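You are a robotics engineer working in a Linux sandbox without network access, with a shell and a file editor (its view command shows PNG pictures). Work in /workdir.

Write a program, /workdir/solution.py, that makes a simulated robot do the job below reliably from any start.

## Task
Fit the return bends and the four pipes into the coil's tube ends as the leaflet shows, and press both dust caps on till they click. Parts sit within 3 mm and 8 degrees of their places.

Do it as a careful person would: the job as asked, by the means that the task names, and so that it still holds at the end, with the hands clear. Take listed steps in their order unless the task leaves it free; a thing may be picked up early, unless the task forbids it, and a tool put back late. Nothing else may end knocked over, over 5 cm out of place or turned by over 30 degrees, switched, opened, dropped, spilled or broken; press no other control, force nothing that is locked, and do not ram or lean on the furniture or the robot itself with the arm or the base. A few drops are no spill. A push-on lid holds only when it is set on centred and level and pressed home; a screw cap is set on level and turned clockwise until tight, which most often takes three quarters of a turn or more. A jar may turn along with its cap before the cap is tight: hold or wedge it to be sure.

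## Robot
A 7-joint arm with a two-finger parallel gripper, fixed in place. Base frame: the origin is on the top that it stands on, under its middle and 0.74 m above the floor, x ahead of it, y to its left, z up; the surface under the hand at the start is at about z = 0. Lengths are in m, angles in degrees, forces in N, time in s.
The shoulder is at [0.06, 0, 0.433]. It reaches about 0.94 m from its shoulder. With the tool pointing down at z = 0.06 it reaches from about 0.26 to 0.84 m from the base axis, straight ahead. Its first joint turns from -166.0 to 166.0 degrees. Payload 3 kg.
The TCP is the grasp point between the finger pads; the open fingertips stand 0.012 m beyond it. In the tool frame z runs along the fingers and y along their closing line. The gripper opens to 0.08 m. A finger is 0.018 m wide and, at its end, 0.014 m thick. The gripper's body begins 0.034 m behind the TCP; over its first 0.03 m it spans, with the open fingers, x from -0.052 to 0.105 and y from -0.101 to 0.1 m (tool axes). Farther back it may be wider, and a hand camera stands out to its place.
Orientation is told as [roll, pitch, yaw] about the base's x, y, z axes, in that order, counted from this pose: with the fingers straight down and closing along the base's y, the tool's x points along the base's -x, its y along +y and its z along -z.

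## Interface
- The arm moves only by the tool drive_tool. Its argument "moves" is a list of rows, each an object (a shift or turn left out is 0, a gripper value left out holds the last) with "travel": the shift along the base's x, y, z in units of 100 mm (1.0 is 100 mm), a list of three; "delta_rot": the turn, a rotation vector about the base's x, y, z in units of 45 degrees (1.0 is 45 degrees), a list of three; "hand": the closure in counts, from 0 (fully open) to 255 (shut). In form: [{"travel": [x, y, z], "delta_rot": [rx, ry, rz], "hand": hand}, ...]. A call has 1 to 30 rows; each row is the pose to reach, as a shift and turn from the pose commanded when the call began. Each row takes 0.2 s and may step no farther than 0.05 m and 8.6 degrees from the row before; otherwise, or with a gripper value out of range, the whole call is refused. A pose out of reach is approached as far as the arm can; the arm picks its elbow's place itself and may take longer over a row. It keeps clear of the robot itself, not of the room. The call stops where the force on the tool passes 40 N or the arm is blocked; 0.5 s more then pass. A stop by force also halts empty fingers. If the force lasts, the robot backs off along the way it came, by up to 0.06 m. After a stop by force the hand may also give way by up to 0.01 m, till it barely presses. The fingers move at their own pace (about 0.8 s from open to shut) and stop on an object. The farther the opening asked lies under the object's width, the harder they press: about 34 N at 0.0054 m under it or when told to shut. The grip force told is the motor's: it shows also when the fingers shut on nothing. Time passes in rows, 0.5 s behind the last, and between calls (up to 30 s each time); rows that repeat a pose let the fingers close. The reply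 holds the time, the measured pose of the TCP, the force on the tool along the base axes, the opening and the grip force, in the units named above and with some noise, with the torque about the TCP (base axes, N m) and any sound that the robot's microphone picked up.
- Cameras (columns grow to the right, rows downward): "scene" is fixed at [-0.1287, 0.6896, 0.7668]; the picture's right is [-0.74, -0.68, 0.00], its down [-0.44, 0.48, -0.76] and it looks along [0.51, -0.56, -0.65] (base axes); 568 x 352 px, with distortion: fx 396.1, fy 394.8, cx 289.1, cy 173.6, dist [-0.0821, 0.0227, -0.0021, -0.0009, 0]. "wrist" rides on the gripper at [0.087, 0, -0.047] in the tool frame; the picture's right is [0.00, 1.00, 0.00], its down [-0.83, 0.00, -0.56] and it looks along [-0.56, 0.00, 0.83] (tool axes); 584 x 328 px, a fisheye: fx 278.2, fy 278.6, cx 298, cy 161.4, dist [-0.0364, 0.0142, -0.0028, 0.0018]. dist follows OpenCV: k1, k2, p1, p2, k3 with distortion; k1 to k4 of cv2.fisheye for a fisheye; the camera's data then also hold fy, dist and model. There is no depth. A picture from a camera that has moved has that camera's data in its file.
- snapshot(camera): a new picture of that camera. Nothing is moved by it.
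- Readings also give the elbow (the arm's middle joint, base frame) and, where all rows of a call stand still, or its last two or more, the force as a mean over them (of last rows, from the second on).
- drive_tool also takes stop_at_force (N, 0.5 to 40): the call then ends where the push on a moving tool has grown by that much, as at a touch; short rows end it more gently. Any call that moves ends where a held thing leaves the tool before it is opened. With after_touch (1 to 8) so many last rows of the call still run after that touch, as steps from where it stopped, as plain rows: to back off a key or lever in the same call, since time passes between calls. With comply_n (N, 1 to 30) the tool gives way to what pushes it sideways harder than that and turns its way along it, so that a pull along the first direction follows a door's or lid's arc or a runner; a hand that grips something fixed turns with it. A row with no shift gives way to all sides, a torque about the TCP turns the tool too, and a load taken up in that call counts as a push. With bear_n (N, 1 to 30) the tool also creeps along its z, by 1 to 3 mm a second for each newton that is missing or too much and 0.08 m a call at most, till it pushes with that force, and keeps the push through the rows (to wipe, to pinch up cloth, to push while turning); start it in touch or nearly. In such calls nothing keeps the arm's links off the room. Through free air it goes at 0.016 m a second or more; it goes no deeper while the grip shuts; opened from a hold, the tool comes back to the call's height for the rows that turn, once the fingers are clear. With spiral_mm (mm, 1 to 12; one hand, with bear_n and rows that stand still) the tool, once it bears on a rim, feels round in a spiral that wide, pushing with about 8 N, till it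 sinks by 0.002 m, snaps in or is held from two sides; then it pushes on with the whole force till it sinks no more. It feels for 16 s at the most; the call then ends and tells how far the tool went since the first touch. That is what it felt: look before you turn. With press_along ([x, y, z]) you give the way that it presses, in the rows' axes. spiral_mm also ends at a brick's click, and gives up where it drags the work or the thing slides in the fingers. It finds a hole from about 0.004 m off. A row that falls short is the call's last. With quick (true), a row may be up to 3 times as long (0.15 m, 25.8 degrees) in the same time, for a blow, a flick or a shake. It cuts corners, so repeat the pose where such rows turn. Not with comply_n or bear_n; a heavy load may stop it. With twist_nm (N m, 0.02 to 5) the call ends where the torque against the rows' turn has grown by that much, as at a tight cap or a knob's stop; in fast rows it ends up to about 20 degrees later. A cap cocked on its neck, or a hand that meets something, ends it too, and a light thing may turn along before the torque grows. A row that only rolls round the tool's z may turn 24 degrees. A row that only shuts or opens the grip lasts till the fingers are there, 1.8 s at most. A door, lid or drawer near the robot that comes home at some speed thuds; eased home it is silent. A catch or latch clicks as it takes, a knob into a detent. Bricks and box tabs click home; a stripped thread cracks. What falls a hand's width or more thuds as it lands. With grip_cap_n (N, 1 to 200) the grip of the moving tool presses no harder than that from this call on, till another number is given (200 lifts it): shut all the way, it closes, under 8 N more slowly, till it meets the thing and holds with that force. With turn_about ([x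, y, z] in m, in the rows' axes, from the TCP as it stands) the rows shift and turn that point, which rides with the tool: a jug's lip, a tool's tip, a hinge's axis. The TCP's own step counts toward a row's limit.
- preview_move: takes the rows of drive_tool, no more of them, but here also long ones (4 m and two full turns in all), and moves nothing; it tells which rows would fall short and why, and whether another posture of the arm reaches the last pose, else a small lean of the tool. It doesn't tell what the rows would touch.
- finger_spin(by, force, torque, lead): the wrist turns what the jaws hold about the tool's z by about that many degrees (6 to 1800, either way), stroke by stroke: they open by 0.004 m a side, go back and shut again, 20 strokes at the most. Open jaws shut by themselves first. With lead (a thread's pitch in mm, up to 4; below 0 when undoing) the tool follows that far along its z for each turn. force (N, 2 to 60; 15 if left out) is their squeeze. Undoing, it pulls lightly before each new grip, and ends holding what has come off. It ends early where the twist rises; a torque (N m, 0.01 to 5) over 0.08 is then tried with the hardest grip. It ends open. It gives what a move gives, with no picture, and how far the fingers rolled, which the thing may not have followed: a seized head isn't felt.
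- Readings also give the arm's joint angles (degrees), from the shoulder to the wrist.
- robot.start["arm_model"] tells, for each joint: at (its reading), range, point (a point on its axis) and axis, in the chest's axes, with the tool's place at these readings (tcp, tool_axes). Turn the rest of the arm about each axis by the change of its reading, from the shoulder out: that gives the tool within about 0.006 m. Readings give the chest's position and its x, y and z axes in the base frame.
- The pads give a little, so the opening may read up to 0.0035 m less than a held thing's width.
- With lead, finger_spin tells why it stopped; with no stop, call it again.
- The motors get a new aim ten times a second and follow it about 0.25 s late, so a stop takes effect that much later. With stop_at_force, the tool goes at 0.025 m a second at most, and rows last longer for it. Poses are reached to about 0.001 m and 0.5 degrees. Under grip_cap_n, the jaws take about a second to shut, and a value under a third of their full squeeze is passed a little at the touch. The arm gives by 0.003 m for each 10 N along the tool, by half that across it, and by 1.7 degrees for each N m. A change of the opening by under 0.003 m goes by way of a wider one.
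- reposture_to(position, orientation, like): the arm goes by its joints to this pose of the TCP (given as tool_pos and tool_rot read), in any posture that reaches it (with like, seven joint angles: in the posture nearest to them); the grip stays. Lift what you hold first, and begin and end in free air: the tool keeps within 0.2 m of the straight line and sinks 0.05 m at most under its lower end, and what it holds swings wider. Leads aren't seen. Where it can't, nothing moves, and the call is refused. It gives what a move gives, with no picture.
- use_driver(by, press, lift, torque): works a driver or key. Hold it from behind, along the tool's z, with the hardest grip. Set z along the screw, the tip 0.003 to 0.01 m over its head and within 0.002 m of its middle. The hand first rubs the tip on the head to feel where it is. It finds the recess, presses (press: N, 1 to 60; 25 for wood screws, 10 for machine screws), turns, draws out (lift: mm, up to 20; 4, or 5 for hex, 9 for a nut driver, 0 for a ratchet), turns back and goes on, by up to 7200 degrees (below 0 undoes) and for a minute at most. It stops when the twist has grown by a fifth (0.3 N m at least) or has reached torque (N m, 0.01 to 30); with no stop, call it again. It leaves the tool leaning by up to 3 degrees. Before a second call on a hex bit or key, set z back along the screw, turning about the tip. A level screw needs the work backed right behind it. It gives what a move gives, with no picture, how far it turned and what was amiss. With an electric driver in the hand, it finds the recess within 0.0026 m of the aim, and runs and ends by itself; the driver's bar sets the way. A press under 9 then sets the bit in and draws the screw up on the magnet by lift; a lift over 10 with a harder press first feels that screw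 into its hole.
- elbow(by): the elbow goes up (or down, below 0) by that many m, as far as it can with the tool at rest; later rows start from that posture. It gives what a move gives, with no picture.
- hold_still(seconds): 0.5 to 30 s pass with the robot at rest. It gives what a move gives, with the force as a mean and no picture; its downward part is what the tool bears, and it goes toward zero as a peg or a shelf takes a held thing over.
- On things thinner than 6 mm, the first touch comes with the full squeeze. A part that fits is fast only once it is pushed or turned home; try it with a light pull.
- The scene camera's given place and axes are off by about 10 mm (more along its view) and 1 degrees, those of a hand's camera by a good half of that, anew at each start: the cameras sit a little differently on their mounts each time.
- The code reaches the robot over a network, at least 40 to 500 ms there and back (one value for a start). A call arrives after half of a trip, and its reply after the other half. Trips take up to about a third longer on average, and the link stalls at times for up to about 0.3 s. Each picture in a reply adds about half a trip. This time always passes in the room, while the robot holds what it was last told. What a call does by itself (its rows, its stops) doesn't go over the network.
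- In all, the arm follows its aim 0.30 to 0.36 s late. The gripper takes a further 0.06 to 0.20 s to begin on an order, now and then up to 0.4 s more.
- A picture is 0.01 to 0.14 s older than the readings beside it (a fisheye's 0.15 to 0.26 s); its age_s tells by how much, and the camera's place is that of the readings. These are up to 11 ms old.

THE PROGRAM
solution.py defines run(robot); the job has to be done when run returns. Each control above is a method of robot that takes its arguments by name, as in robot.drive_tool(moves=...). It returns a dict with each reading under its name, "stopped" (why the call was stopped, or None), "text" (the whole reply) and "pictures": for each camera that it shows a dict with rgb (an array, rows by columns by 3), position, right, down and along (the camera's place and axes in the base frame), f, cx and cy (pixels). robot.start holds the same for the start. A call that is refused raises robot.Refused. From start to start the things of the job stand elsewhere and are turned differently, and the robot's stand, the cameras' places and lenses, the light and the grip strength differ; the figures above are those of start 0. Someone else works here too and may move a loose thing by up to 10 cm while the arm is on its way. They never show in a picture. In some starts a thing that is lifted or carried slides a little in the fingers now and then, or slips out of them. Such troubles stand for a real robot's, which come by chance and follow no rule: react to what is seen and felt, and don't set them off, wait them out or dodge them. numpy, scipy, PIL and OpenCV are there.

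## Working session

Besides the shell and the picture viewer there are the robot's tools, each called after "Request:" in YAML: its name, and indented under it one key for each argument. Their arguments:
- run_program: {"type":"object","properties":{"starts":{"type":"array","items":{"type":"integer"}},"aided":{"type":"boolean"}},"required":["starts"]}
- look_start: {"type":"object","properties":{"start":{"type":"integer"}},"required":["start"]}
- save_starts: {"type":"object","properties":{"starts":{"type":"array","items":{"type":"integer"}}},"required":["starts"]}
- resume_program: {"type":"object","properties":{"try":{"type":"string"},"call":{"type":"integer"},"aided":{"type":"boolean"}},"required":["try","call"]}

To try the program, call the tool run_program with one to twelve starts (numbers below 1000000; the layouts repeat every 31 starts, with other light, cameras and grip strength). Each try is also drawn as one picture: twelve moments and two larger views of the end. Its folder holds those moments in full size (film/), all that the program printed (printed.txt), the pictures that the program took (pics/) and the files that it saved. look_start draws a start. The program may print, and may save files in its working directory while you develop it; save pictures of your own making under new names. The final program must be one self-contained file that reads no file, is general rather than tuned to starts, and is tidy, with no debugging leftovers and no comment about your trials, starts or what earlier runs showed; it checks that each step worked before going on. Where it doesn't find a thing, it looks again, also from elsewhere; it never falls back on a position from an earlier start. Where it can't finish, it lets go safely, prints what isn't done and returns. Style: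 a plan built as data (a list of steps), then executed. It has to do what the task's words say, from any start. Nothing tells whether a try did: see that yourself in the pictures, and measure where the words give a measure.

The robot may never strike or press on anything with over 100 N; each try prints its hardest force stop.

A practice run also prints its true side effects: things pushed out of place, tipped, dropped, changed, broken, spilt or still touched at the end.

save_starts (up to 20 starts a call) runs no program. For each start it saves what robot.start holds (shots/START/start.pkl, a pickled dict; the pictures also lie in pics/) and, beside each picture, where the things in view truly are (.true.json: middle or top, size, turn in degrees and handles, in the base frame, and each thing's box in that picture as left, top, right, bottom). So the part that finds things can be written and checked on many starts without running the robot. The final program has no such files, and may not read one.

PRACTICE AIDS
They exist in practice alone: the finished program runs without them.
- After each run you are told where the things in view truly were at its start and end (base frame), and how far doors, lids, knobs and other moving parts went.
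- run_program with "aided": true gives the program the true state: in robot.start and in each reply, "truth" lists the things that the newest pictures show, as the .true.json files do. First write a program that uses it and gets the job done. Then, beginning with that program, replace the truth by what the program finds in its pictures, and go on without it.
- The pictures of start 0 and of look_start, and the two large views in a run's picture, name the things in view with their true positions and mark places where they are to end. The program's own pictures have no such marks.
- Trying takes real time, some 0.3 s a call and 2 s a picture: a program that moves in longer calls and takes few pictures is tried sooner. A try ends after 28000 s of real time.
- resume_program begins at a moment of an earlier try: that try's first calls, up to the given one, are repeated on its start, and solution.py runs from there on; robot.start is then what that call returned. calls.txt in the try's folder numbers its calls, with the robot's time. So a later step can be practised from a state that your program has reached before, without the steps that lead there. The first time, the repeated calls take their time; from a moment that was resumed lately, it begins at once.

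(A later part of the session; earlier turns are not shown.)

View /workdir/pics/m_scene2.png

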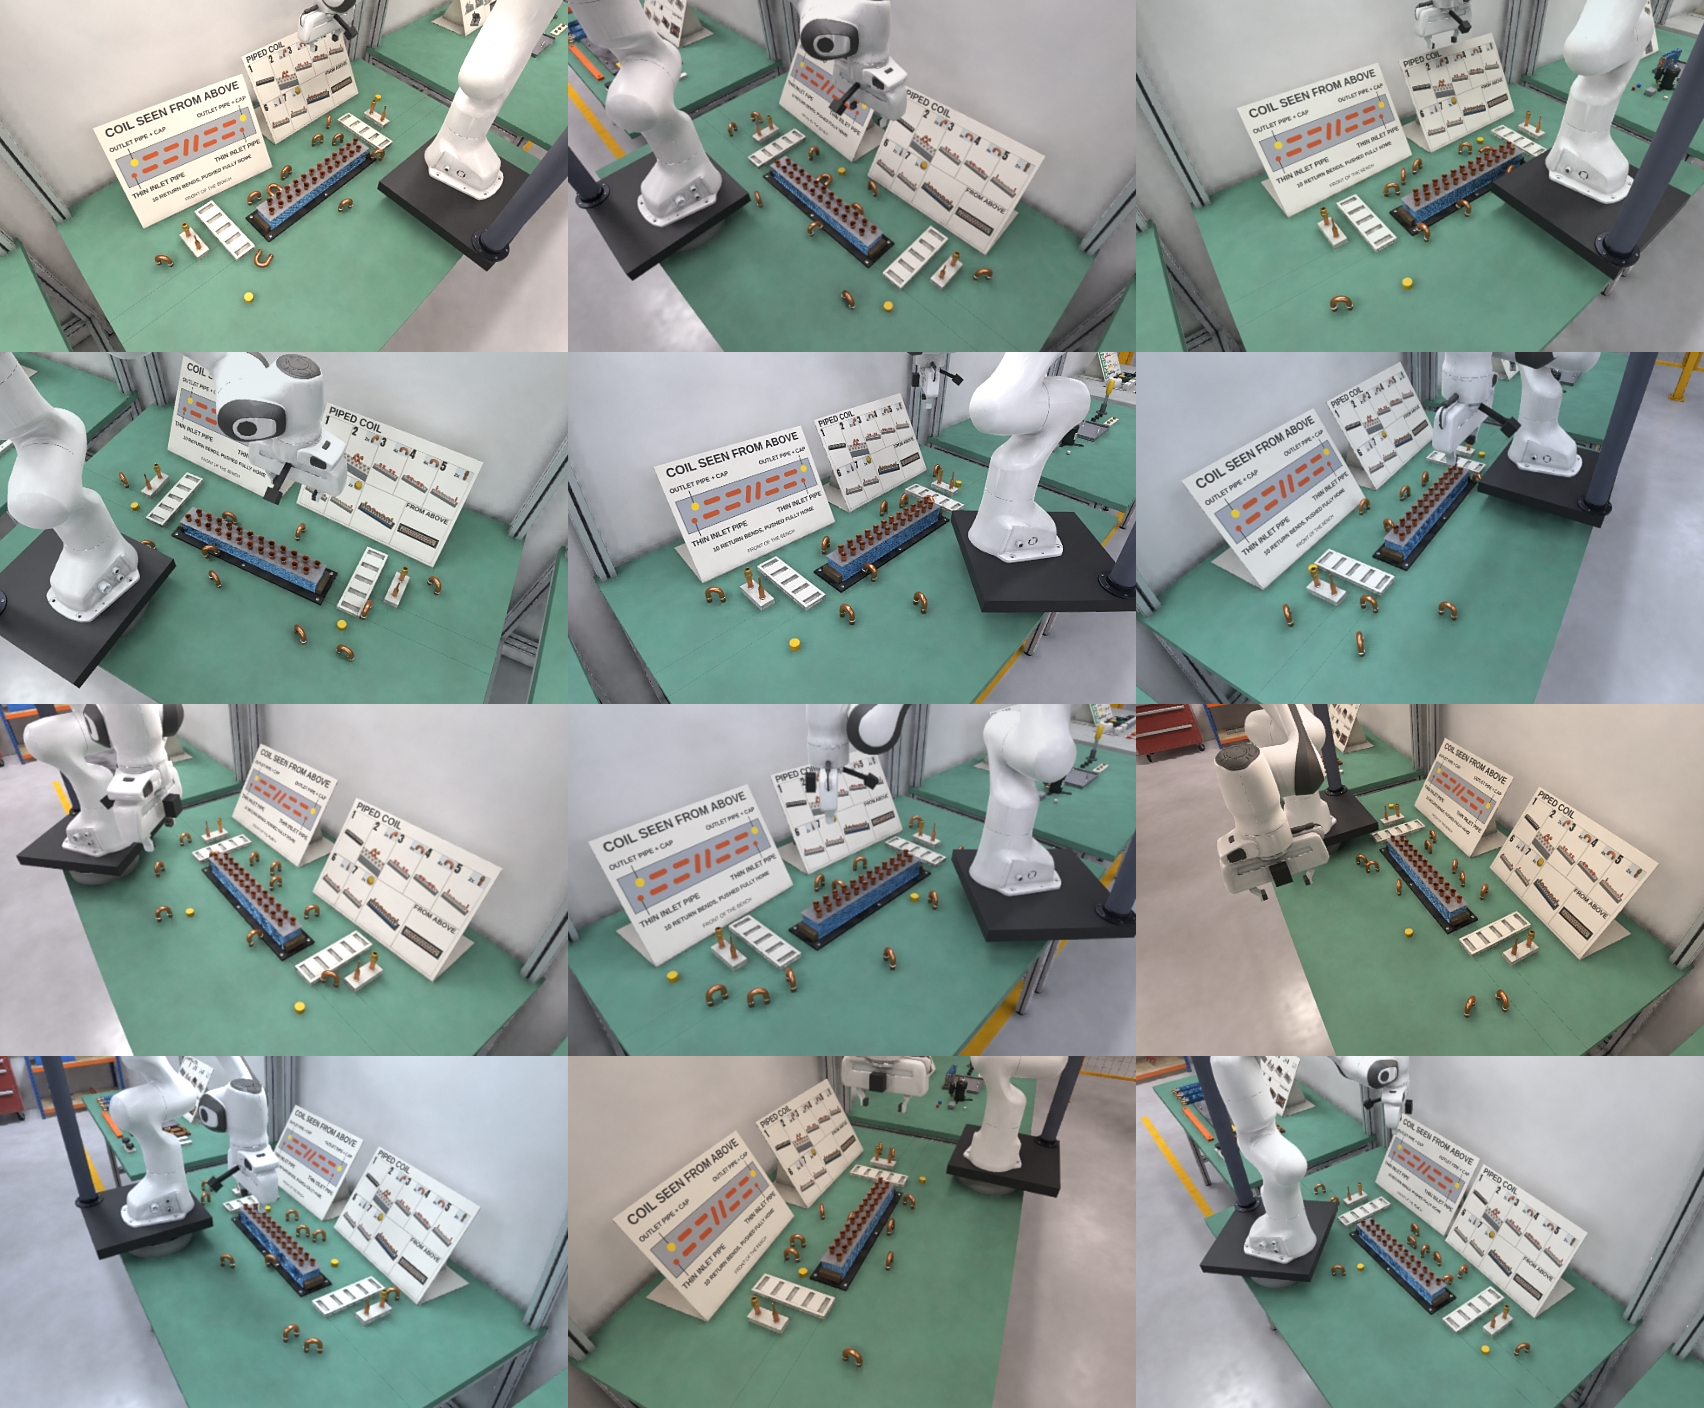

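```bash
cd /workdir; cat > lay.py <<'E'
import json,pickle,numpy as np,cv2
def things(i):
    T={}
    for c in('scene','wrist'):
        for t in json.load(open(f'shots/{i}/pics/000_{c}.true.json'))['things']:
            T[(t['name'],tuple(t['centre']))]=t
    return list(T.values())
def frame(T):
    a=[np.array(t['centre'][:2]) for t in T if t['name']=='thin inlet pipe']
    b=[np.array(t['centre'][:2]) for t in T if t['name']=='outlet pipe']
    o=(a[0]+a[1])/2; y=a[0]-a[1]; L=np.linalg.norm(y); y/=L; x=np.array([y[1],-y[0]])
    return o,np.array([x,y]),L,[(np.array([x,y])@(q-o)).round(3) for q in b]
if __name__=='__main__':
  im=np.full((1000,1500,3),255,np.uint8)
  P=lambda q:(int(750-q[1]*1200),int(400-q[0]*1200))
  for i in range(31):
    T=things(i);o,R,L,b=frame(T)
    base=R@(np.array([0.06,0])-o)
    yaw=np.degrees(np.arctan2(R[0,1],R[0,0]))
    rr=sorted(np.hypot(t['centre'][0]-.06,t['centre'][1]) for t in T if t['name'] not in('circuit chart','leaflet'))
    print(i,'L',round(L,3),b[0],b[1],'base',base.round(2),'yaw',round(yaw),'r',np.round(rr[:2],2),np.round(rr[-3:],2),[(t['name'][:4],(R@(np.array(t['centre'][:2])-o)).round(3).tolist(),t['size'],round(t['yaw']-yaw)) for t in T if t['name'] in('circuit chart','leaflet')])
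    cv2.circle(im,P(base),8,(0,0,0),1); cv2.line(im,P(base),P(base+R@[.05,0]),(0,0,0)); cv2.putText(im,str(i),P(base+[-.015,0]),0,.4,(0,0,0))
    for t in T:
        q=R@(np.array(t['centre'][:2])-o)
        if t['name']=='return bend':
            d=R@[np.cos(np.radians(t['yaw'])),np.sin(np.radians(t['yaw']))]*.02
            c=(0,120,0) if t['tilt']==0 else (255,0,0) if t['tilt']<30 else (0,0,255)
            cv2.line(im,P(q-d),P(q+d),c,2)
            if t['tilt']: cv2.putText(im,str(i),P(q),0,.45,c)
        elif t['name']=='dust cap': cv2.circle(im,P(q),10,(0,200,255),2)
        else: cv2.circle(im,P(q),6,(200,0,200),1)
  cv2.imwrite('pics/lay.png',im)
E
python3 lay.py
```

```text
0 L 0.76 [0.05 0.38] [ 0.05 -0.38] base [-0.29 -0.05] yaw 0 r [0.33 0.35] [0.52 0.55 0.56] [('circ', [0.257, 0.274], [0.42, 0.193, 0.265], -92)]
1 L 0.759 [0.05 0.38] [ 0.049 -0.38 ] base [-0.31 -0.26] yaw -45 r [0.22 0.28] [0.71 0.73 0.73] []
2 L 0.76 [0.049 0.38 ] [ 0.05  -0.379] base [-0.26 -0.36] yaw -45 r [0.18 0.25] [0.78 0.79 0.8 ] []
3 L 0.76 [0.05  0.379] [ 0.051 -0.38 ] base [-0.31 -0.21] yaw -45 r [0.22 0.24] [0.66 0.69 0.7 ] [('circ', [0.219, 0.232], [0.42, 0.193, 0.265], -93)]
4 L 0.76 [0.05 0.38] [ 0.05 -0.38] base [-0.29 -0.25] yaw 0 r [0.2  0.32] [0.72 0.74 0.8 ] []
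5 L 0.76 [0.05 0.38] [ 0.05 -0.38] base [-0.29 -0.2 ] yaw 0 r [0.16 0.2 ] [0.65 0.67 0.76] []
6 L 0.76 [0.05 0.38] [ 0.05 -0.38] base [-0.29 -0.35] yaw 0 r [0.21 0.23] [0.79 0.81 0.82] []
7 L 0.76 [0.05 0.38] [ 0.05 -0.38] base [-0.24 -0.3 ] yaw 0 r [0.21 0.25] [0.72 0.74 0.81] []
8 L 0.76 [0.05 0.38] [ 0.05 -0.38] base [-0.29 -0.05] yaw 0 r [0.24 0.31] [0.55 0.55 0.58] []
9 L 0.76 [0.05 0.38] [ 0.05 -0.38] base [-0.29  0.25] yaw 0 r [0.17 0.21] [0.77 0.82 0.82] []
10 L 0.76 [0.05 0.38] [ 0.05 -0.38] base [-0.29 -0.05] yaw 0 r [0.15 0.21] [0.52 0.55 0.59] []
11 L 0.76 [0.049 0.38 ] [ 0.05  -0.379] base [-0.26 -0.36] yaw -45 r [0.13 0.18] [0.76 0.78 0.8 ] []
12 L 0.76 [0.05 0.38] [ 0.05 -0.38] base [-0.29 -0.3 ] yaw 0 r [0.2 0.3] [0.74 0.76 0.83] []
13 L 0.76 [0.05 0.38] [ 0.05 -0.38] base [-0.29  0.25] yaw 0 r [0.16 0.32] [0.69 0.72 0.79] []
14 L 0.76 [0.05 0.38] [ 0.05 -0.38] base [-0.24 -0.2 ] yaw 0 r [0.16 0.28] [0.63 0.65 0.66] [('leaf', [0.247, -0.233], [0.42, 0.193, 0.265], -88)]
15 L 0.76 [0.05 0.38] [ 0.05 -0.38] base [-0.29  0.25] yaw 0 r [0.12 0.24] [0.69 0.72 0.8 ] []
16 L 0.759 [0.05 0.38] [ 0.05 -0.38] base [-0.31 -0.11] yaw -45 r [0.22 0.24] [0.58 0.61 0.69] []
17 L 0.76 [0.05 0.38] [ 0.05 -0.38] base [-0.24 -0.3 ] yaw 0 r [0.16 0.21] [0.74 0.77 0.83] []
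18 L 0.759 [0.049 0.38 ] [ 0.05 -0.38] base [-0.31  0.41] yaw 45 r [0.15 0.23] [0.8  0.84 0.87] []
19 L 0.76 [0.05  0.379] [ 0.051 -0.38 ] base [-0.31 -0.21] yaw -45 r [0.16 0.2 ] [0.69 0.72 0.8 ] [('circ', [0.224, 0.31], [0.42, 0.193, 0.265], -86)]
20 L 0.76 [0.05 0.38] [ 0.05 -0.38] base [-0.3   0.34] yaw 90 r [0.2  0.25] [0.79 0.8  0.83] []
21 L 0.76 [0.05 0.38] [ 0.05 -0.38] base [-0.29  0.25] yaw 0 r [0.2  0.26] [0.69 0.72 0.72] []
22 L 0.76 [0.05 0.38] [ 0.05 -0.38] base [-0.35 -0.39] yaw -90 r [0.22 0.3 ] [0.8  0.85 0.87] []
23 L 0.759 [0.05 0.38] [ 0.049 -0.38 ] base [-0.31  0.21] yaw 45 r [0.15 0.21] [0.67 0.69 0.76] []
24 L 0.76 [0.05 0.38] [ 0.05 -0.38] base [-0.29 -0.35] yaw 0 r [0.25 0.29] [0.79 0.81 0.81] []
25 L 0.76 [0.05  0.379] [ 0.051 -0.38 ] base [-0.31 -0.21] yaw -45 r [0.26 0.32] [0.69 0.7  0.7 ] [('circ', [0.234, 0.265], [0.42, 0.193, 0.265], -87)]
26 L 0.76 [0.05 0.38] [ 0.05 -0.38] base [-0.29 -0.35] yaw 0 r [0.13 0.25] [0.77 0.79 0.81] []
27 L 0.76 [0.05 0.38] [ 0.05 -0.38] base [-0.29 -0.35] yaw 0 r [0.22 0.29] [0.79 0.79 0.81] []
28 L 0.759 [0.05 0.38] [ 0.049 -0.38 ] base [-0.31 -0.26] yaw -45 r [0.22 0.29] [0.7  0.71 0.73] []
29 L 0.76 [0.05 0.38] [ 0.05 -0.38] base [-0.29  0.25] yaw 0 r [0.17 0.25] [0.59 0.69 0.72] []
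30 L 0.76 [0.05 0.38] [ 0.05 -0.38] base [-0.29 -0.25] yaw 0 r [0.32 0.32] [0.64 0.69 0.72] [('leaf', [0.25, -0.219], [0.42, 0.193, 0.265], -89)]
```

View /workdir/pics/lay.png

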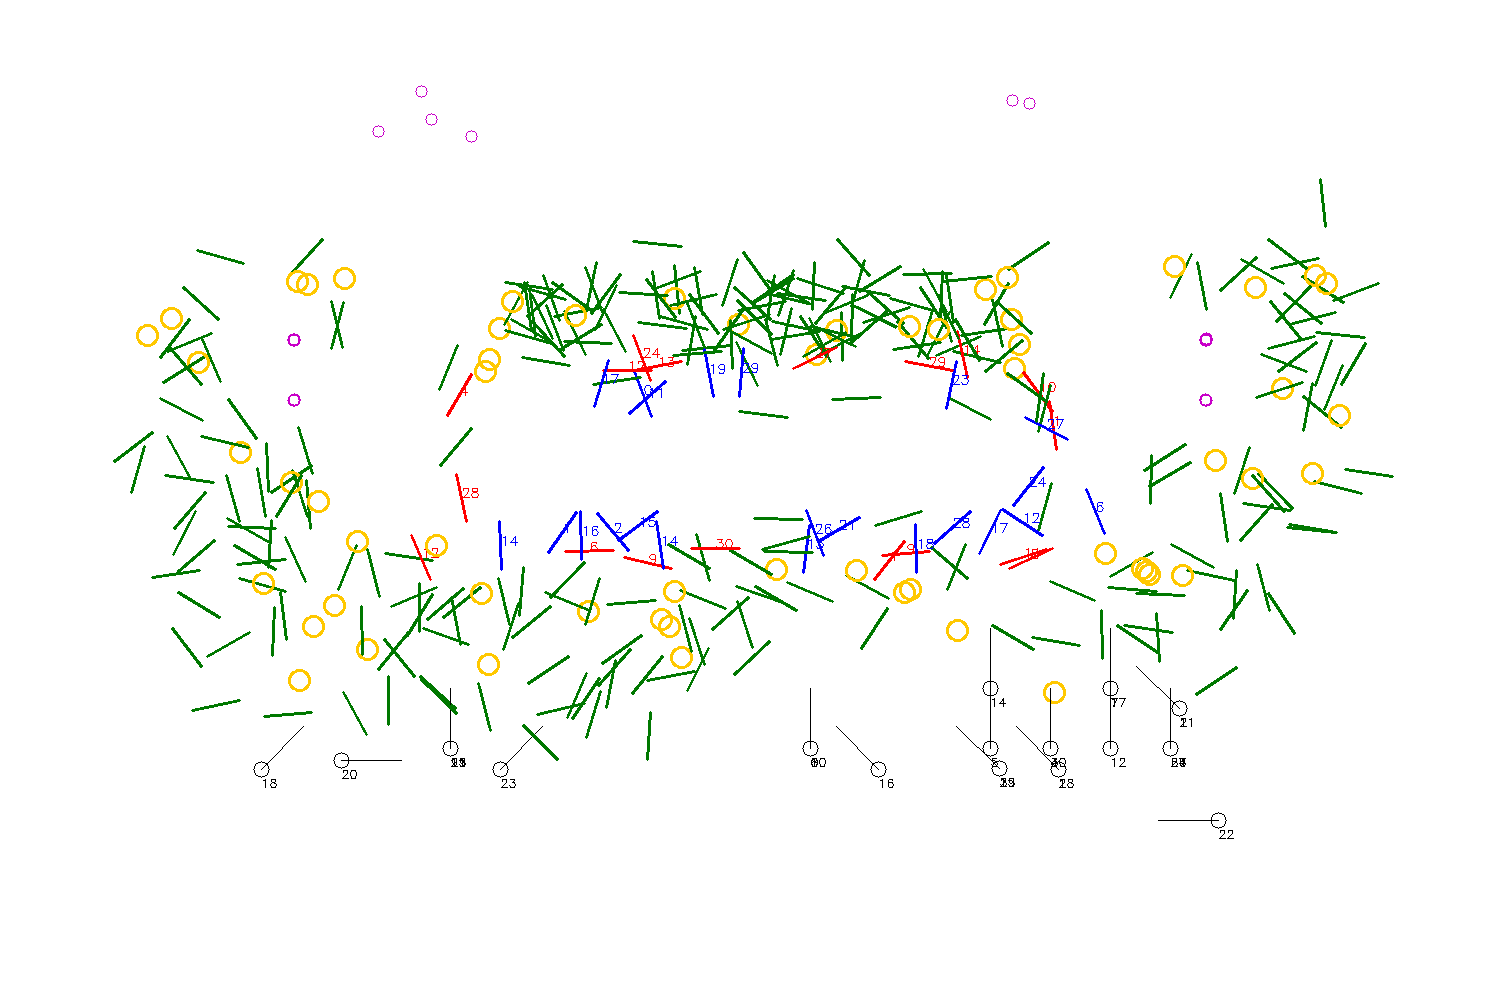

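```bash
cd /workdir; cat > xlib.py <<'E'
import numpy as np, time, pickle
from scipy.spatial.transform import Rotation as Rot
R0=np.diag([-1.,1,-1])
def ori(r,p,y): return Rot.from_euler('xyz',[r,p,y],degrees=True).as_matrix()@R0
class Arm:
    def __init__(s,robot):
        s.r=robot; s.last=robot.start; s.shots=[]
    @property
    def p(s): return np.array(s.last['tool_pos'])
    @property
    def R(s): return ori(*s.last['tool_rot'])
    def go(s,p,R=None,hand=None,step=.04,**kw):
        R=s.R if R is None else R
        d=np.array(p)-s.p; w=Rot.from_matrix(R@s.R.T).as_rotvec(degrees=True)
        n=int(max(np.linalg.norm(d)/step,np.linalg.norm(w)/8))+1
        rows=[dict(travel=list(d*10*(k+1)/n),delta_rot=list(w/45*(k+1)/n)) for k in range(n)]
        if hand is not None:
            for r in rows: r['hand']=hand
        t=time.time()
        s.last=s.r.drive_tool(moves=rows[:30],**kw)
        print('go',np.round(p,4),'->',s.last['tool_pos'],s.last['tool_rot'],s.last['contact_force'],s.last['finger_gap'],s.last['stopped'],s.last['joint angles'],'t',s.last['time_s'],'%.1f'%(time.time()-t))
        if n>30 and not s.last['stopped']: return s.go(p,R,hand,step,**kw)
        return s.last
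    def snap(s,cam='wrist'):
        r=s.r.snapshot(camera=cam); pic=dict(r['pictures'][cam]); pic['rgb']=np.array(pic['rgb']); pic['tp']=s.p; pic['tR']=s.R
        s.shots.append(pic); return r
    def save(s): pickle.dump(s.shots,open('shots.pkl','wb'))
E
cat xlib.py > solution.py; cat >> solution.py <<'E'
def run(robot):
    a=Arm(robot)
    r=a.go([.45,-.18,.36]); print(r['text'], r.keys(), r['pictures'].keys())
    for y in(-.06,-.18,-.30):
        a.go([.53,y,.27],ori(0,-15,0)); r=a.snap()
        a.go([.48,y,.18],ori(0,-15,0)); r=a.snap()
    print(r['text'],r.keys())
    a.go([.38,.05,.3],ori(0,0,0)); a.snap()
    for y in(-.08,.05,.18):
        a.go([.33,y,.13],ori(0,0,0)); a.snap()
    a.go([.33,.2,.14],ori(0,0,-90)); a.snap(); a.snap('scene')
    a.go([.37,.42,.14],ori(0,0,0))
    a.go([.375,.42,.11],ori(0,0,90)); a.snap(); a.snap('scene')
    a.go([.375,.38,.10],ori(0,-20,90)); a.snap(); a.snap('scene')
    a.go([.272,.425,.12],ori(0,0,109))
    a.go([.272,.425,.07],ori(0,0,109)); a.snap(); a.snap('scene')
    a.go([.272,.425,.035],ori(0,0,109)); a.snap()
    a.go([.272,.425,.07],ori(0,0,109))
    a.go([.272,.425,.07],ori(0,0,19)); a.snap(); a.snap('scene')
    a.go([.272,.425,.035],ori(0,0,19)); a.snap()
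    r=a.go(a.p,hand=255); print(r['text']); a.snap()
    r=a.go([.272,.425,.15]); print(r['text']); a.snap()
    a.go([.15,.40,.42],ori(0,0,45)); a.snap(); a.snap('scene')
    a.go([.15,.40,.42],ori(0,0,135)); a.snap('scene')
    print(robot.preview_move(moves=[dict(travel=[7,0,-3])]))
    a.save()
E
```

```text
(no output)
```

Request:
run_program:
  starts: [0]
  aided: true

```text
start 0: the program ran to its end; ended at 60 s after 53 calls; force stops 0; side effects: rb bend2 is still touched; picture: runs/003_start0/film.png
truly, at the start (base frame, m): thin inlet pipe middle [0.35, 0.43, 0.044], turned -90.0 degrees; outlet pipe middle [0.4, 0.43, 0.039], turned -90.0 degrees; thin inlet pipe middle [0.35, -0.33, 0.044], turned -90.0 degrees; outlet pipe middle [0.4, -0.33, 0.039], turned -90.0 degrees; return bend middle [0.445, 0.182, 0.022], turned 167.0 degrees; return bend middle [0.248, -0.372, 0.022], turned -41.0 degrees; return bend middle [0.272, 0.425, 0.022], turned 19.0 degrees; return bend middle [0.418, -0.113, 0.022], turned 14.0 degrees; return bend middle [0.186, 0.33, 0.022], turned -67.0 degrees; return bend middle [0.34, -0.427, 0.022], turned 51.0 degrees; return bend middle [0.457, 0.044, 0.022], turned 36.0 degrees; return bend middle [0.469, -0.036, 0.022], turned -138.0 degrees; return bend middle [0.355, 0.139, 0.027], turned 21.0 degrees; return bend middle [0.404, -0.442, 0.022], turned -96.0 degrees; dust cap middle [0.41, 0.259, 0.008], turned -19.0 degrees; circuit chart middle [0.607, 0.324, 0.133], turned -92.0 degrees
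truly, at the end (base frame, m): thin inlet pipe middle [0.35, 0.43, 0.044], turned -90.0 degrees; outlet pipe middle [0.4, 0.43, 0.039], turned -90.0 degrees; thin inlet pipe middle [0.35, -0.33, 0.044], turned -90.0 degrees; outlet pipe middle [0.4, -0.33, 0.039], turned -90.0 degrees; return bend middle [0.445, 0.182, 0.022], turned 167.0 degrees; return bend middle [0.248, -0.372, 0.022], turned -41.0 degrees; return bend middle [0.15, 0.4, 0.407], turned 135.0 degrees; return bend middle [0.186, 0.33, 0.022], turned -67.0 degrees; return bend middle [0.34, -0.427, 0.022], turned 51.0 degrees; return bend middle [0.355, 0.139, 0.027], turned 21.0 degrees; return bend middle [0.404, -0.442, 0.022], turned -96.0 degrees; dust cap middle [0.41, 0.259, 0.008], turned -19.0 degrees
.8, 20.3, 61.9, -73.9] t 59.0 2.8
{'stopped': None, 'text': 'would fall short: row 1 (row 1: the arm is stretched; short by 0.1 m and 0.0 degrees; no clear posture reaches the last pose from here)', 'would fall short': 'row 1 (row 1: the arm is stretched; short by 0.1 m and 0.0 degrees; no clear posture reaches the last pose from here)', 'truth': [{'name': 'thin inlet pipe', 'centre': [0.35, 0.43, 0.044], 'size': [0.013, 0.013, 0.076], 'yaw': -90.0, 'tilt': 0, 'foot_top_z': [0.006, 0.082]}, {'name': 'outlet pipe', 'centre': [0.4, 0.43, 0.039], 'size': [0.016, 0.019, 0.067], 'yaw': -90.0, 'tilt': 0, 'foot_top_z': [0.006, 0.073]}, {'name': 'thin inlet pipe', 'centre': [0.35, -0.33, 0.044], 'size': [0.013, 0.013, 0.076], 'yaw': -90.0, 'tilt': 0, 'foot_top_z': [0.006, 0.082]}, {'name': 'outlet pipe', 'centre': [0.4, -0.33, 0.039], 'size': [0.016, 0.019, 0.067], 'yaw': -90.0, 'tilt': 0, 'foot_top_z': [0.006, 0.073]}, {'name': 'return bend', 'centre': [0.445, 0.182, 0.022], 'size': [0.044, 0.013, 0.044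], 'yaw': 167.0, 'tilt': 0, 'foot_top_z': [0.0, 0.044]}, {'name': 'return bend', 'centre': [0.248, -0.372, 0.022], 'size': [0.044, 0.013, 0.044], 'yaw': -41.0, 'tilt': 0, 'foot_top_z': [0.0, 0.044]}, {'name': 'return bend', 'centre': [0.15, 0.4, 0.407], 'size': [0.044, 0.013, 0.044], 'yaw': 135.0, 'tilt': 1, 'foot_top_z': [0.385, 0.43]}, {'name': 'return bend', 'centre': [0.418, -0.113, 0.022], 'size': [0.044, 0.013, 0.044], 'yaw': 14.0, 'tilt': 0, 'foot_top_z': [0.0, 0.044]}, {'name': 'return bend', 'centre': [0.186, 0.33, 0.022], 'size': [0.044, 0.013, 0.044], 'yaw': -67.0, 'tilt': 0, 'foot_top_z': [0.0, 0.044]}, {'name': 'return bend', 'centre': [0.34, -0.427, 0.022], 'size': [0.044, 0.013, 0.044], 'yaw': 51.0, 'tilt': 0, 'foot_top_z': [0.0, 0.044]}, {'name': 'return bend', 'centre': [0.457, 0.044, 0.022], 'size': [0.044, 0.013, 0.044], 'yaw': 36.0, 'tilt': 0, 'foot_top_z': [0.0, 0.044]}, {'name': 'return bend', 'centre': [0.469, -0.036, 0.022], 'size': [0.044, 0.013, 0.044], 'yaw': -138.0, 'tilt': 0, 'foot_top_z': [0.0, 0.044]}, {'name': 'return bend', 'centre': [0.355, 0.139, 0.027], 'size': [0.044, 0.013, 0.044], 'yaw': 21.0, 'tilt': 15, 'foot_top_z': [0.0, 0.054]}, {'name': 'return bend', 'centre': [0.404, -0.442, 0.022], 'size': [0.044, 0.013, 0.044], 'yaw': -96.0, 'tilt': 0, 'foot_top_z': [0.0, 0.044]}, {'name': 'dust cap', 'centre': [0.41, 0.259, 0.008], 'size': [0.022, 0.021, 0.016], 'yaw': -19.0, 'tilt': 0, 'foot_top_z': [0.0, 0.016]}], 'pictures': {}}
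```

```bash
cd /workdir/runs/003_start0; ls . pics film | head -70 | tr '\n' ' '; cut -c1-260 printed.txt; head -5 calls.txt | cut -c1-300
```

```text
.: calls.txt film film.png pics printed.txt shots.pkl solution.py  film: 00_0s.png 01_6s.png 02_17s.png 03_23s.png 04_29s.png 05_35s.png 06_38s.png 07_41s.png 08_48s.png 09_55s.png 10_59s.png 11_60s.png  pics: 000_scene.json 000_scene.png 000_wrist.json 000_wrist.png 003_wrist.json 003_wrist.png 006_wrist.json 006_wrist.png 008_wrist.json 008_wrist.png 010_wrist.json 010_wrist.png 013_wrist.json 013_wrist.png 015_wrist.json 015_wrist.png 017_wrist.json 017_wrist.png 020_wrist.json 020_wrist.png 023_wrist.json 023_wrist.png 025_wrist.json 025_wrist.png 028_wrist.json 028_wrist.png 029_scene.json 029_scene.png 033_wrist.json 033_wrist.png 034_scene.json 034_scene.png 036_wrist.json 036_wrist.png 037_scene.json 037_scene.png 040_wrist.json 040_wrist.png 041_scene.json 041_scene.png 043_wrist.json 043_wrist.png 047_wrist.json 047_wrist.png 048_scene.json 048_scene.png go [ 0.45 -0.18  0.36] -> [0.4495, -0.1804, 0.3606] [0.1, 0.0, 0.1] [0.6, 0.0, 1.2] 0.0799 None [-0.7, -16.2, -24.2, 146.1, -8.6, 49.1, -18.5] t 2.8 1.2
time_s: 2.8
tool_pos: [0.4495, -0.1804, 0.3606]
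tool_rot: [0.1, 0.0, 0.1]
contact_force: [0.6, 0.0, 1.2]
torque: [-0.02, -0.02, 0.04]
finger_gap: 0.0799
grasp_force: 0.1
joint angles: [-0.7, -16.2, -24.2, 146.1, -8.6, 49.1, -18.5]
elbow: [0.0425, -0.0332, 0.7593]
joints allow a turn about the tool's z of: [140.0, -230.0]
chest position: [0.0, 0.0001, 0.4331]
chest axes: [[1.0, -0.0001, 0.0], [0.0001, 1.0, 0.0], [0.0, 0.0, 1.0]] dict_keys(['stopped', 'text', 'time_s', 'tool_pos', 'tool_rot', 'contact_force', 'torque', 'finger_gap', 'grasp_force', 'joint angles', 'elbow', "joints allow a turn about the tool's z of",
go [ 0.53 -0.06  0.27] -> [0.5303, -0.0592, 0.2686] [-0.1, -15.0, -0.2] [0.2, 0.3, -0.2] 0.0799 None [10.4, 0.5, -16.9, 151.9, 7.6, 12.9, -13.5] t 4.7 0.9
go [ 0.48 -0.06  0.18] -> [0.4802, -0.0603, 0.1811] [-0.1, -15.1, -0.1] [-0.5, 0.2, 0.1] 0.0799 None [-12.6, 13.0, 13.9, 154.9, 51.5, -4.2, -51.1] t 6.4 0.7
go [ 0.53 -0.18  0.27] -> [0.5295, -0.1811, 0.2697] [0.0, -14.9, 0.4] [0.2, -0.2, 0.3] 0.0799 None [-5.8, 4.6, -14.1, 145.2, 21.1, 17.5, -39.5] t 8.4 0.8
go [ 0.48 -0.18  0.18] -> [0.4822, -0.1798, 0.1799] [0.1, -15.1, 0.0] [0.2, -0.9, 0.1] 0.0799 None [-15.7, 15.5, 0.0, 147.4, 57.6, 4.9, -72.7] t 10.1 0.7
go [ 0.53 -0.3   0.27] -> [0.5278, -0.2995, 0.2692] [0.2, -14.9, 0.0] [-0.5, -0.2, 0.4] 0.0799 None [-13.9, 12.4, -18.3, 133.4, 29.0, 24.7, -56.7] t 12.0 0.7
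go [ 0.48 -0.3   0.18] -> [0.4807, -0.3003, 0.1802] [0.0, -15.1, -0.1] [-0.9, -0.9, 0.5] 0.0799 None [-23.9, 20.8, -7.8, 137.2, 49.4, 13.8, -78.1] t 13.7 0.7
taken dict_keys(['stopped', 'text', 'taken', 'truth', 'pictures'])
go [0.38 0.05 0.3 ] -> [0.3792, 0.0497, 0.3022] [-0.4, 0.1, 0.0] [-0.8, -0.3, 0.1] 0.0799 None [7.0, -27.7, 2.3, 167.8, 1.1, 40.0, 8.3] t 16.8 1.2
go [ 0.33 -0.08  0.13] -> [0.3308, -0.0785, 0.1292] [0.4, 0.0, -0.2] [-0.3, -0.5, -0.4] 0.0799 None [-102.5, -42.6, 114.1, 163.8, 95.6, 38.7, -78.1] t 20.9 1.9
go [0.33 0.05 0.13] -> [0.3293, 0.0506, 0.1294] [-0.5, 0.0, 0.1] [0.7, 1.1, -0.5] 0.0799 None [-80.8, -34.2, 118.3, 164.6, 93.7, 29.3, -52.2] t 22.8 0.6
go [0.33 0.18 0.13] -> [0.3302, 0.1784, 0.1303] [0.2, 0.0, -0.1] [-0.2, 0.6, -0.4] 0.0799 None [-69.3, -32.4, 122.8, 157.9, 84.4, 27.0, -25.3] t 24.7 0.6
go [0.33 0.2  0.14] -> [0.3303, 0.2005, 0.1395] [0.2, -0.2, -89.9] [0.1, -0.2, -0.7] 0.0799 None [-61.7, -35.3, 117.7, 156.9, 81.6, 30.8, 70.6] t 28.3 1.3
go [0.37 0.42 0.14] -> [0.3701, 0.4198, 0.1398] [-0.1, 0.1, 0.0] [1.0, 0.4, -0.7] 0.0799 None [-72.1, -43.9, 130.0, 126.6, 59.6, 38.2, 14.0] t 32.2 1.1
go [0.375 0.42  0.11 ] -> [0.3755, 0.4204, 0.1104] [0.3, 0.1, 90.1] [0.3, -0.8, 0.6] 0.0799 None [-88.6, -39.9, 146.7, 125.7, 48.6, 28.3, -70.5] t 35.4 1.0
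go [0.375 0.38  0.1  ] -> [0.3752, 0.3802, 0.0995] [-0.3, -20.2, 89.8] [-0.6, 1.1, 0.2] 0.0799 None [-99.0, -35.7, 154.8, 131.2, 98.1, 23.5, -122.2] t 37.4 0.6
go [0.272 0.425 0.12 ] -> [0.2717, 0.4242, 0.1208] [-0.2, 0.4, 109.2] [0.3, 0.5, 0.1] 0.0799 None [-65.3, -38.2, 137.1, 134.8, 59.7, 28.8, -87.1] t 39.6 0.7
go [0.272 0.425 0.07 ] -> [0.2717, 0.4259, 0.069] [0.1, -0.2, 108.8] [0.0, -0.1, -0.7] 0.0799 None [-71.7, -45.4, 144.8, 130.0, 68.6, 26.3, -93.1] t 40.9 0.4
go [0.272 0.425 0.035] -> [0.272, 0.4243, 0.0351] [0.2, -0.1, 109.3] [0.3, 0.0, 0.3] 0.0799 None [-72.1, -51.5, 146.2, 126.4, 75.6, 27.0, -97.9] t 42.5 0.6
go [0.272 0.425 0.07 ] -> [0.2717, 0.4255, 0.0704] [-0.1, 0.1, 108.9] [-0.3, 0.2, -0.2] 0.0799 None [-68.2, -46.9, 141.7, 129.9, 70.9, 28.5, -93.9] t 44.0 0.5
go [0.272 0.425 0.07 ] -> [0.272, 0.4245, 0.0699] [-0.1, 0.0, 18.8] [-0.8, 0.1, -0.1] 0.0799 None [-61.4, -51.9, 135.0, 129.4, 77.2, 34.8, -6.4] t 47.3 1.1
go [0.272 0.425 0.035] -> [0.2723, 0.4248, 0.0354] [-0.1, 0.0, 18.9] [0.1, 0.4, 0.1] 0.0799 None [-64.3, -56.6, 138.8, 125.9, 81.6, 33.7, -9.0] t 48.9 0.4
go [0.2723 0.4248 0.0354] -> [0.272, 0.4247, 0.0353] [0.1, 0.1, 19.0] [0.6, 0.1, 0.4] 0.0118 None [-64.4, -56.4, 138.9, 125.9, 82.0, 33.8, -9.5] t 50.8 0.9
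time_s: 50.8
tool_pos: [0.272, 0.4247, 0.0353]
tool_rot: [0.1, 0.1, 19.0]
contact_force: [0.6, 0.1, 0.4]
mean force: [0.16, 0.18, 0.18]
torque: [-0.02, 0.0, -0.03]
finger_gap: 0.0118
grasp_force: 34.1
joint angles: [-64.4, -56.4, 138.9, 125.9, 82.0, 33.8, -9.5]
elbow: [-0.0203, 0.2923, 0.556]
joints allow a turn about the tool's z of: [120.0, -210.0]
chest position: [0.0, 0.0001, 0.4331]
chest axes: [[1.0, 0.0, 0.0], [0.0, 1.0, 0.0], [0.0, 0.0, 1.0]]
go [0.272 0.425 0.15 ] -> [0.2729, 0.4257, 0.1497] [0.1, 0.2, 19.0] [0.4, 0.4, 0.3] 0.0118 None [-52.0, -42.8, 122.7, 135.1, 65.9, 39.0, 0.1] t 52.5 1.3
time_s: 52.5
tool_pos: [0.2729, 0.4257, 0.1497]
tool_rot: [0.1, 0.2, 19.0]
contact_force: [0.4, 0.4, 0.3]
torque: [-0.03, 0.01, -0.01]
finger_gap: 0.0118
grasp_force: 33.9
joint angles: [-52.0, -42.8, 122.7, 135.1, 65.9, 39.0, 0.1]
elbow: [-0.0356, 0.2392, 0.6329]
joints allow a turn about the tool's z of: [120.0, -240.0]
chest position: [0.0, 0.0001, 0.4331]
chest axes: [[1.0, 0.0, 0.0], [0.0, 1.0, 0.0], [0.0, 0.0, 1.0]]
go [0.15 0.4  0.42] -> [0.1492, 0.3997, 0.4198] [0.1, -0.1, 45.1] [-0.1, -0.1, -0.8] 0.0118 None [18.1, -40.4, 53.3, 142.6, 34.1, 68.2, 4.6] t 55.2 2.4
go [0.15 0.4  0.42] -> [0.1502, 0.3997, 0.4202] [0.1, -0.1, 134.6] [0.0, -0.2, 0.0] 0.0118 None [36.5, -29.6, 37.9, 143.8, 20.3, 61.9, -73.9] t 59.0 2.8
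{'stopped': None, 'text': 'would fall short: row 1 (row 1: the arm is stretched; short by 0.1 m and 0.0 degrees; no clear posture reaches the last pose from here)', 'would fall short': 'row 1 (row 1: the arm is stretched; short by 0.1 m and 0.0 degrees; no cle
1 2.8 s drive_tool
2 4.7 s drive_tool
3 4.9 s snapshot
4 6.4 s drive_tool
5 6.6 s snapshot
```

```bash
cd /workdir; grep -o "dict_keys.*" runs/003_start0/printed.txt | head -1; cat > mont.py <<'E'
import sys,pickle,numpy as np,cv2
def mont(ims,out,cols=2,sc=1.5,labels=None):
    ims=[cv2.resize(np.ascontiguousarray(i),None,fx=sc,fy=sc,interpolation=cv2.INTER_CUBIC if sc>=1 else cv2.INTER_AREA) for i in ims]
    h=max(i.shape[0] for i in ims);w=max(i.shape[1] for i in ims)
    W=np.zeros((h*((len(ims)+cols-1)//cols),w*cols,3),np.uint8)
    for k,i in enumerate(ims):
        if i.ndim==2: i=np.dstack([i]*3)
        if labels: cv2.putText(i,str(labels[k]),(3,14),0,.5,(255,0,255),1)
        W[k//cols*h:k//cols*h+i.shape[0],k%cols*w:k%cols*w+i.shape[1]]=i
    cv2.imwrite(out,W[...,::-1])
E
python3 -c "
from mont import *
S=pickle.load(open('runs/003_start0/shots.pkl','rb'))
print(len(S),[s['model'][0] for s in S])
mont([S[i]['rgb'][::-1,::-1] for i in (0,2,4,1)],'pics/a.png',2,1.6)
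mont([S[i]['rgb'] for i in (6,7,9,10)],'pics/b.png',2,1.6)
"
```

```text
dict_keys(['stopped', 'text', 'time_s', 'tool_pos', 'tool_rot', 'contact_force', 'torque', 'finger_gap', 'grasp_force', 'joint angles', 'elbow', "joints allow a turn about the tool's z of", 'chest position', 'chest axes', 'truth', 'pictures']) dict_keys([])
27 ['f', 'f', 'f', 'f', 'f', 'f', 'f', 'f', 'f', 'f', 'f', 'r', 'f', 'r', 'f', 'r', 'f', 'r', 'f', 'f', 'r', 'f', 'f', 'f', 'f', 'r', 'r']
```

View /workdir/pics/a.png

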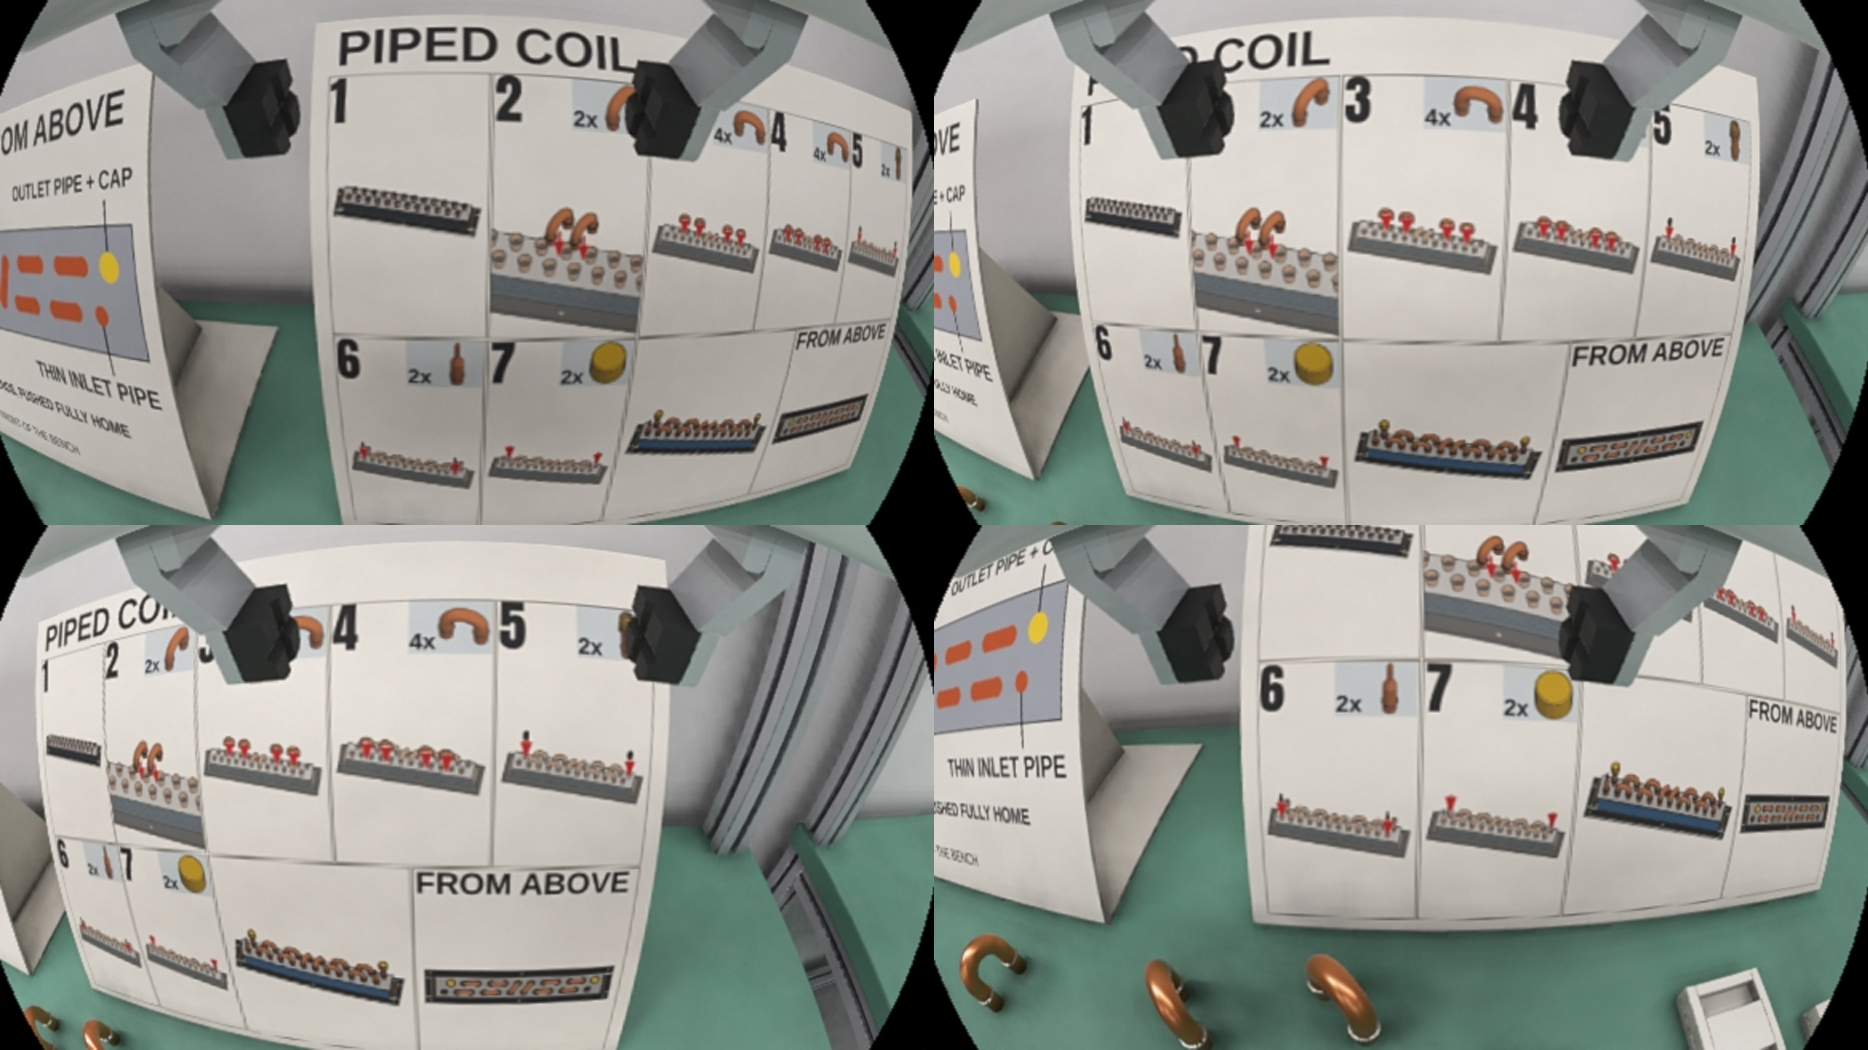

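View /workdir/pics/b.png

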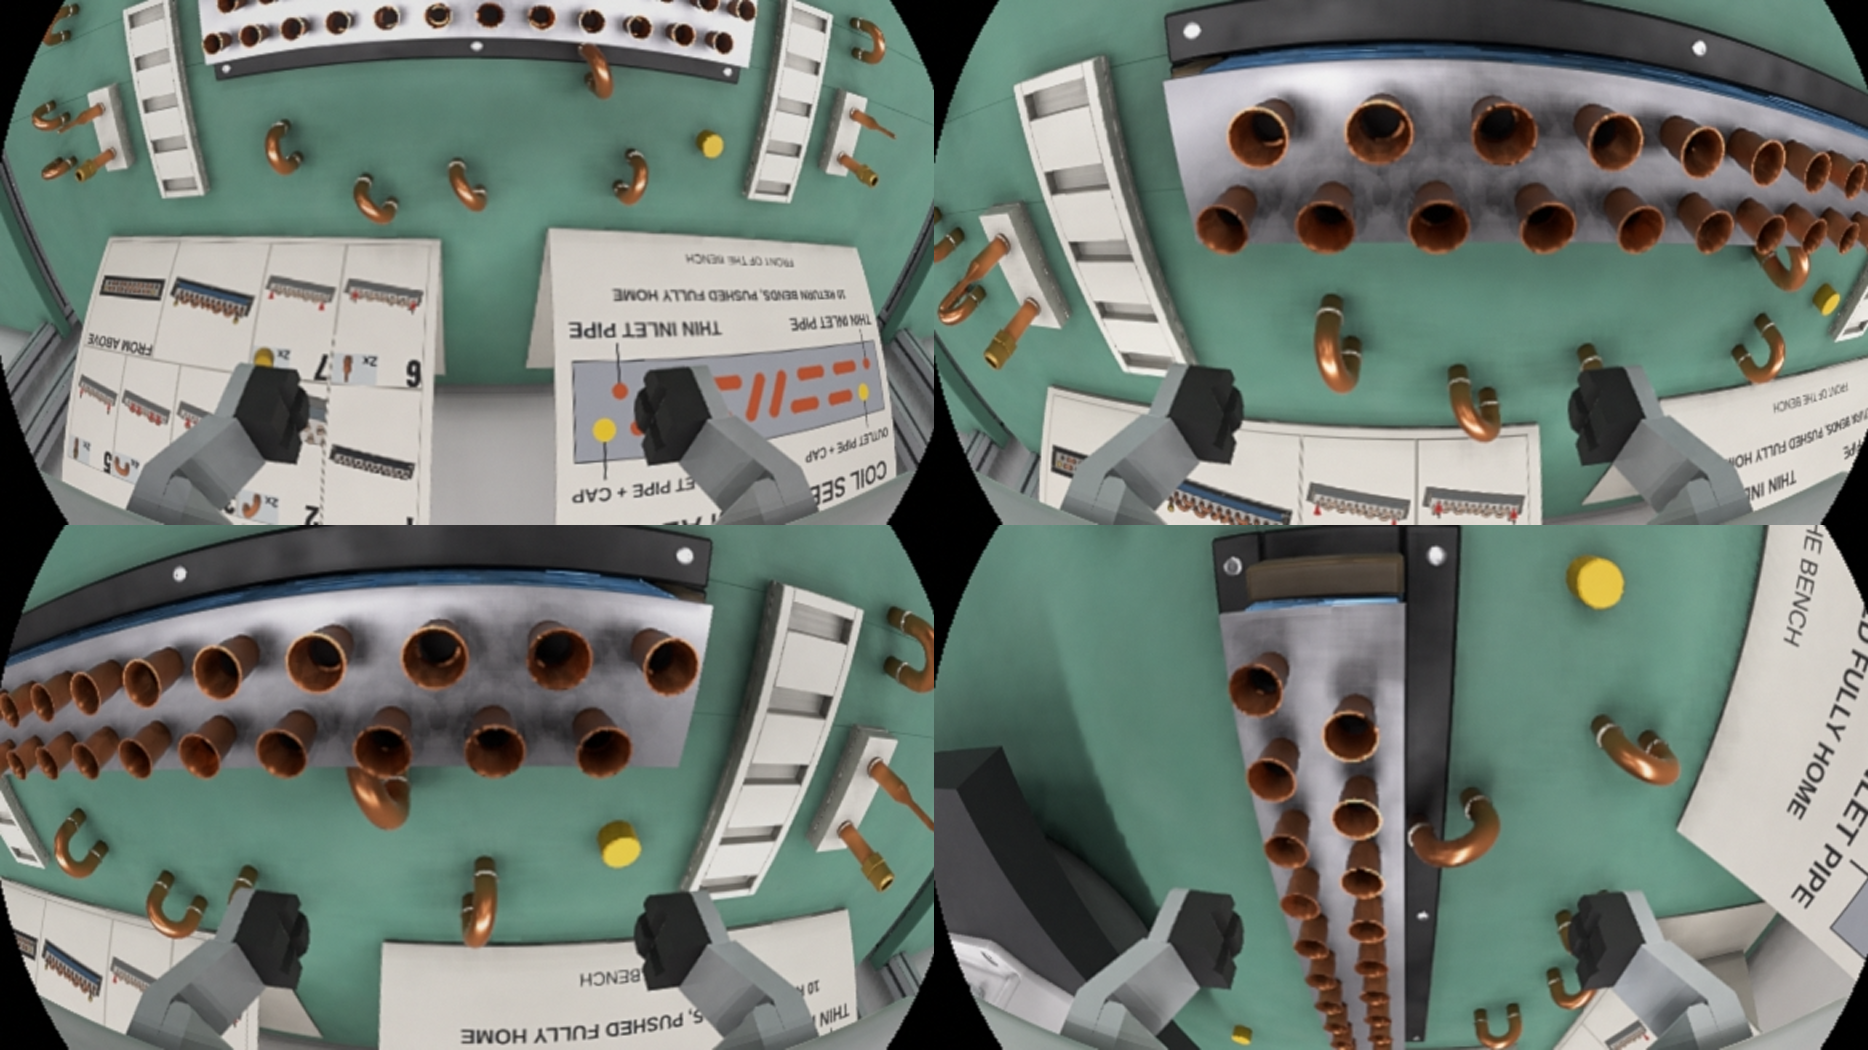

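```bash
cd /workdir; python3 -c "
from mont import *
S=pickle.load(open('runs/003_start0/shots.pkl','rb'))
mont([S[i]['rgb'] for i in (14,18,22,23,25,26)],'pics/a.png',2,1.6)
"
```

```text
(no output)
```

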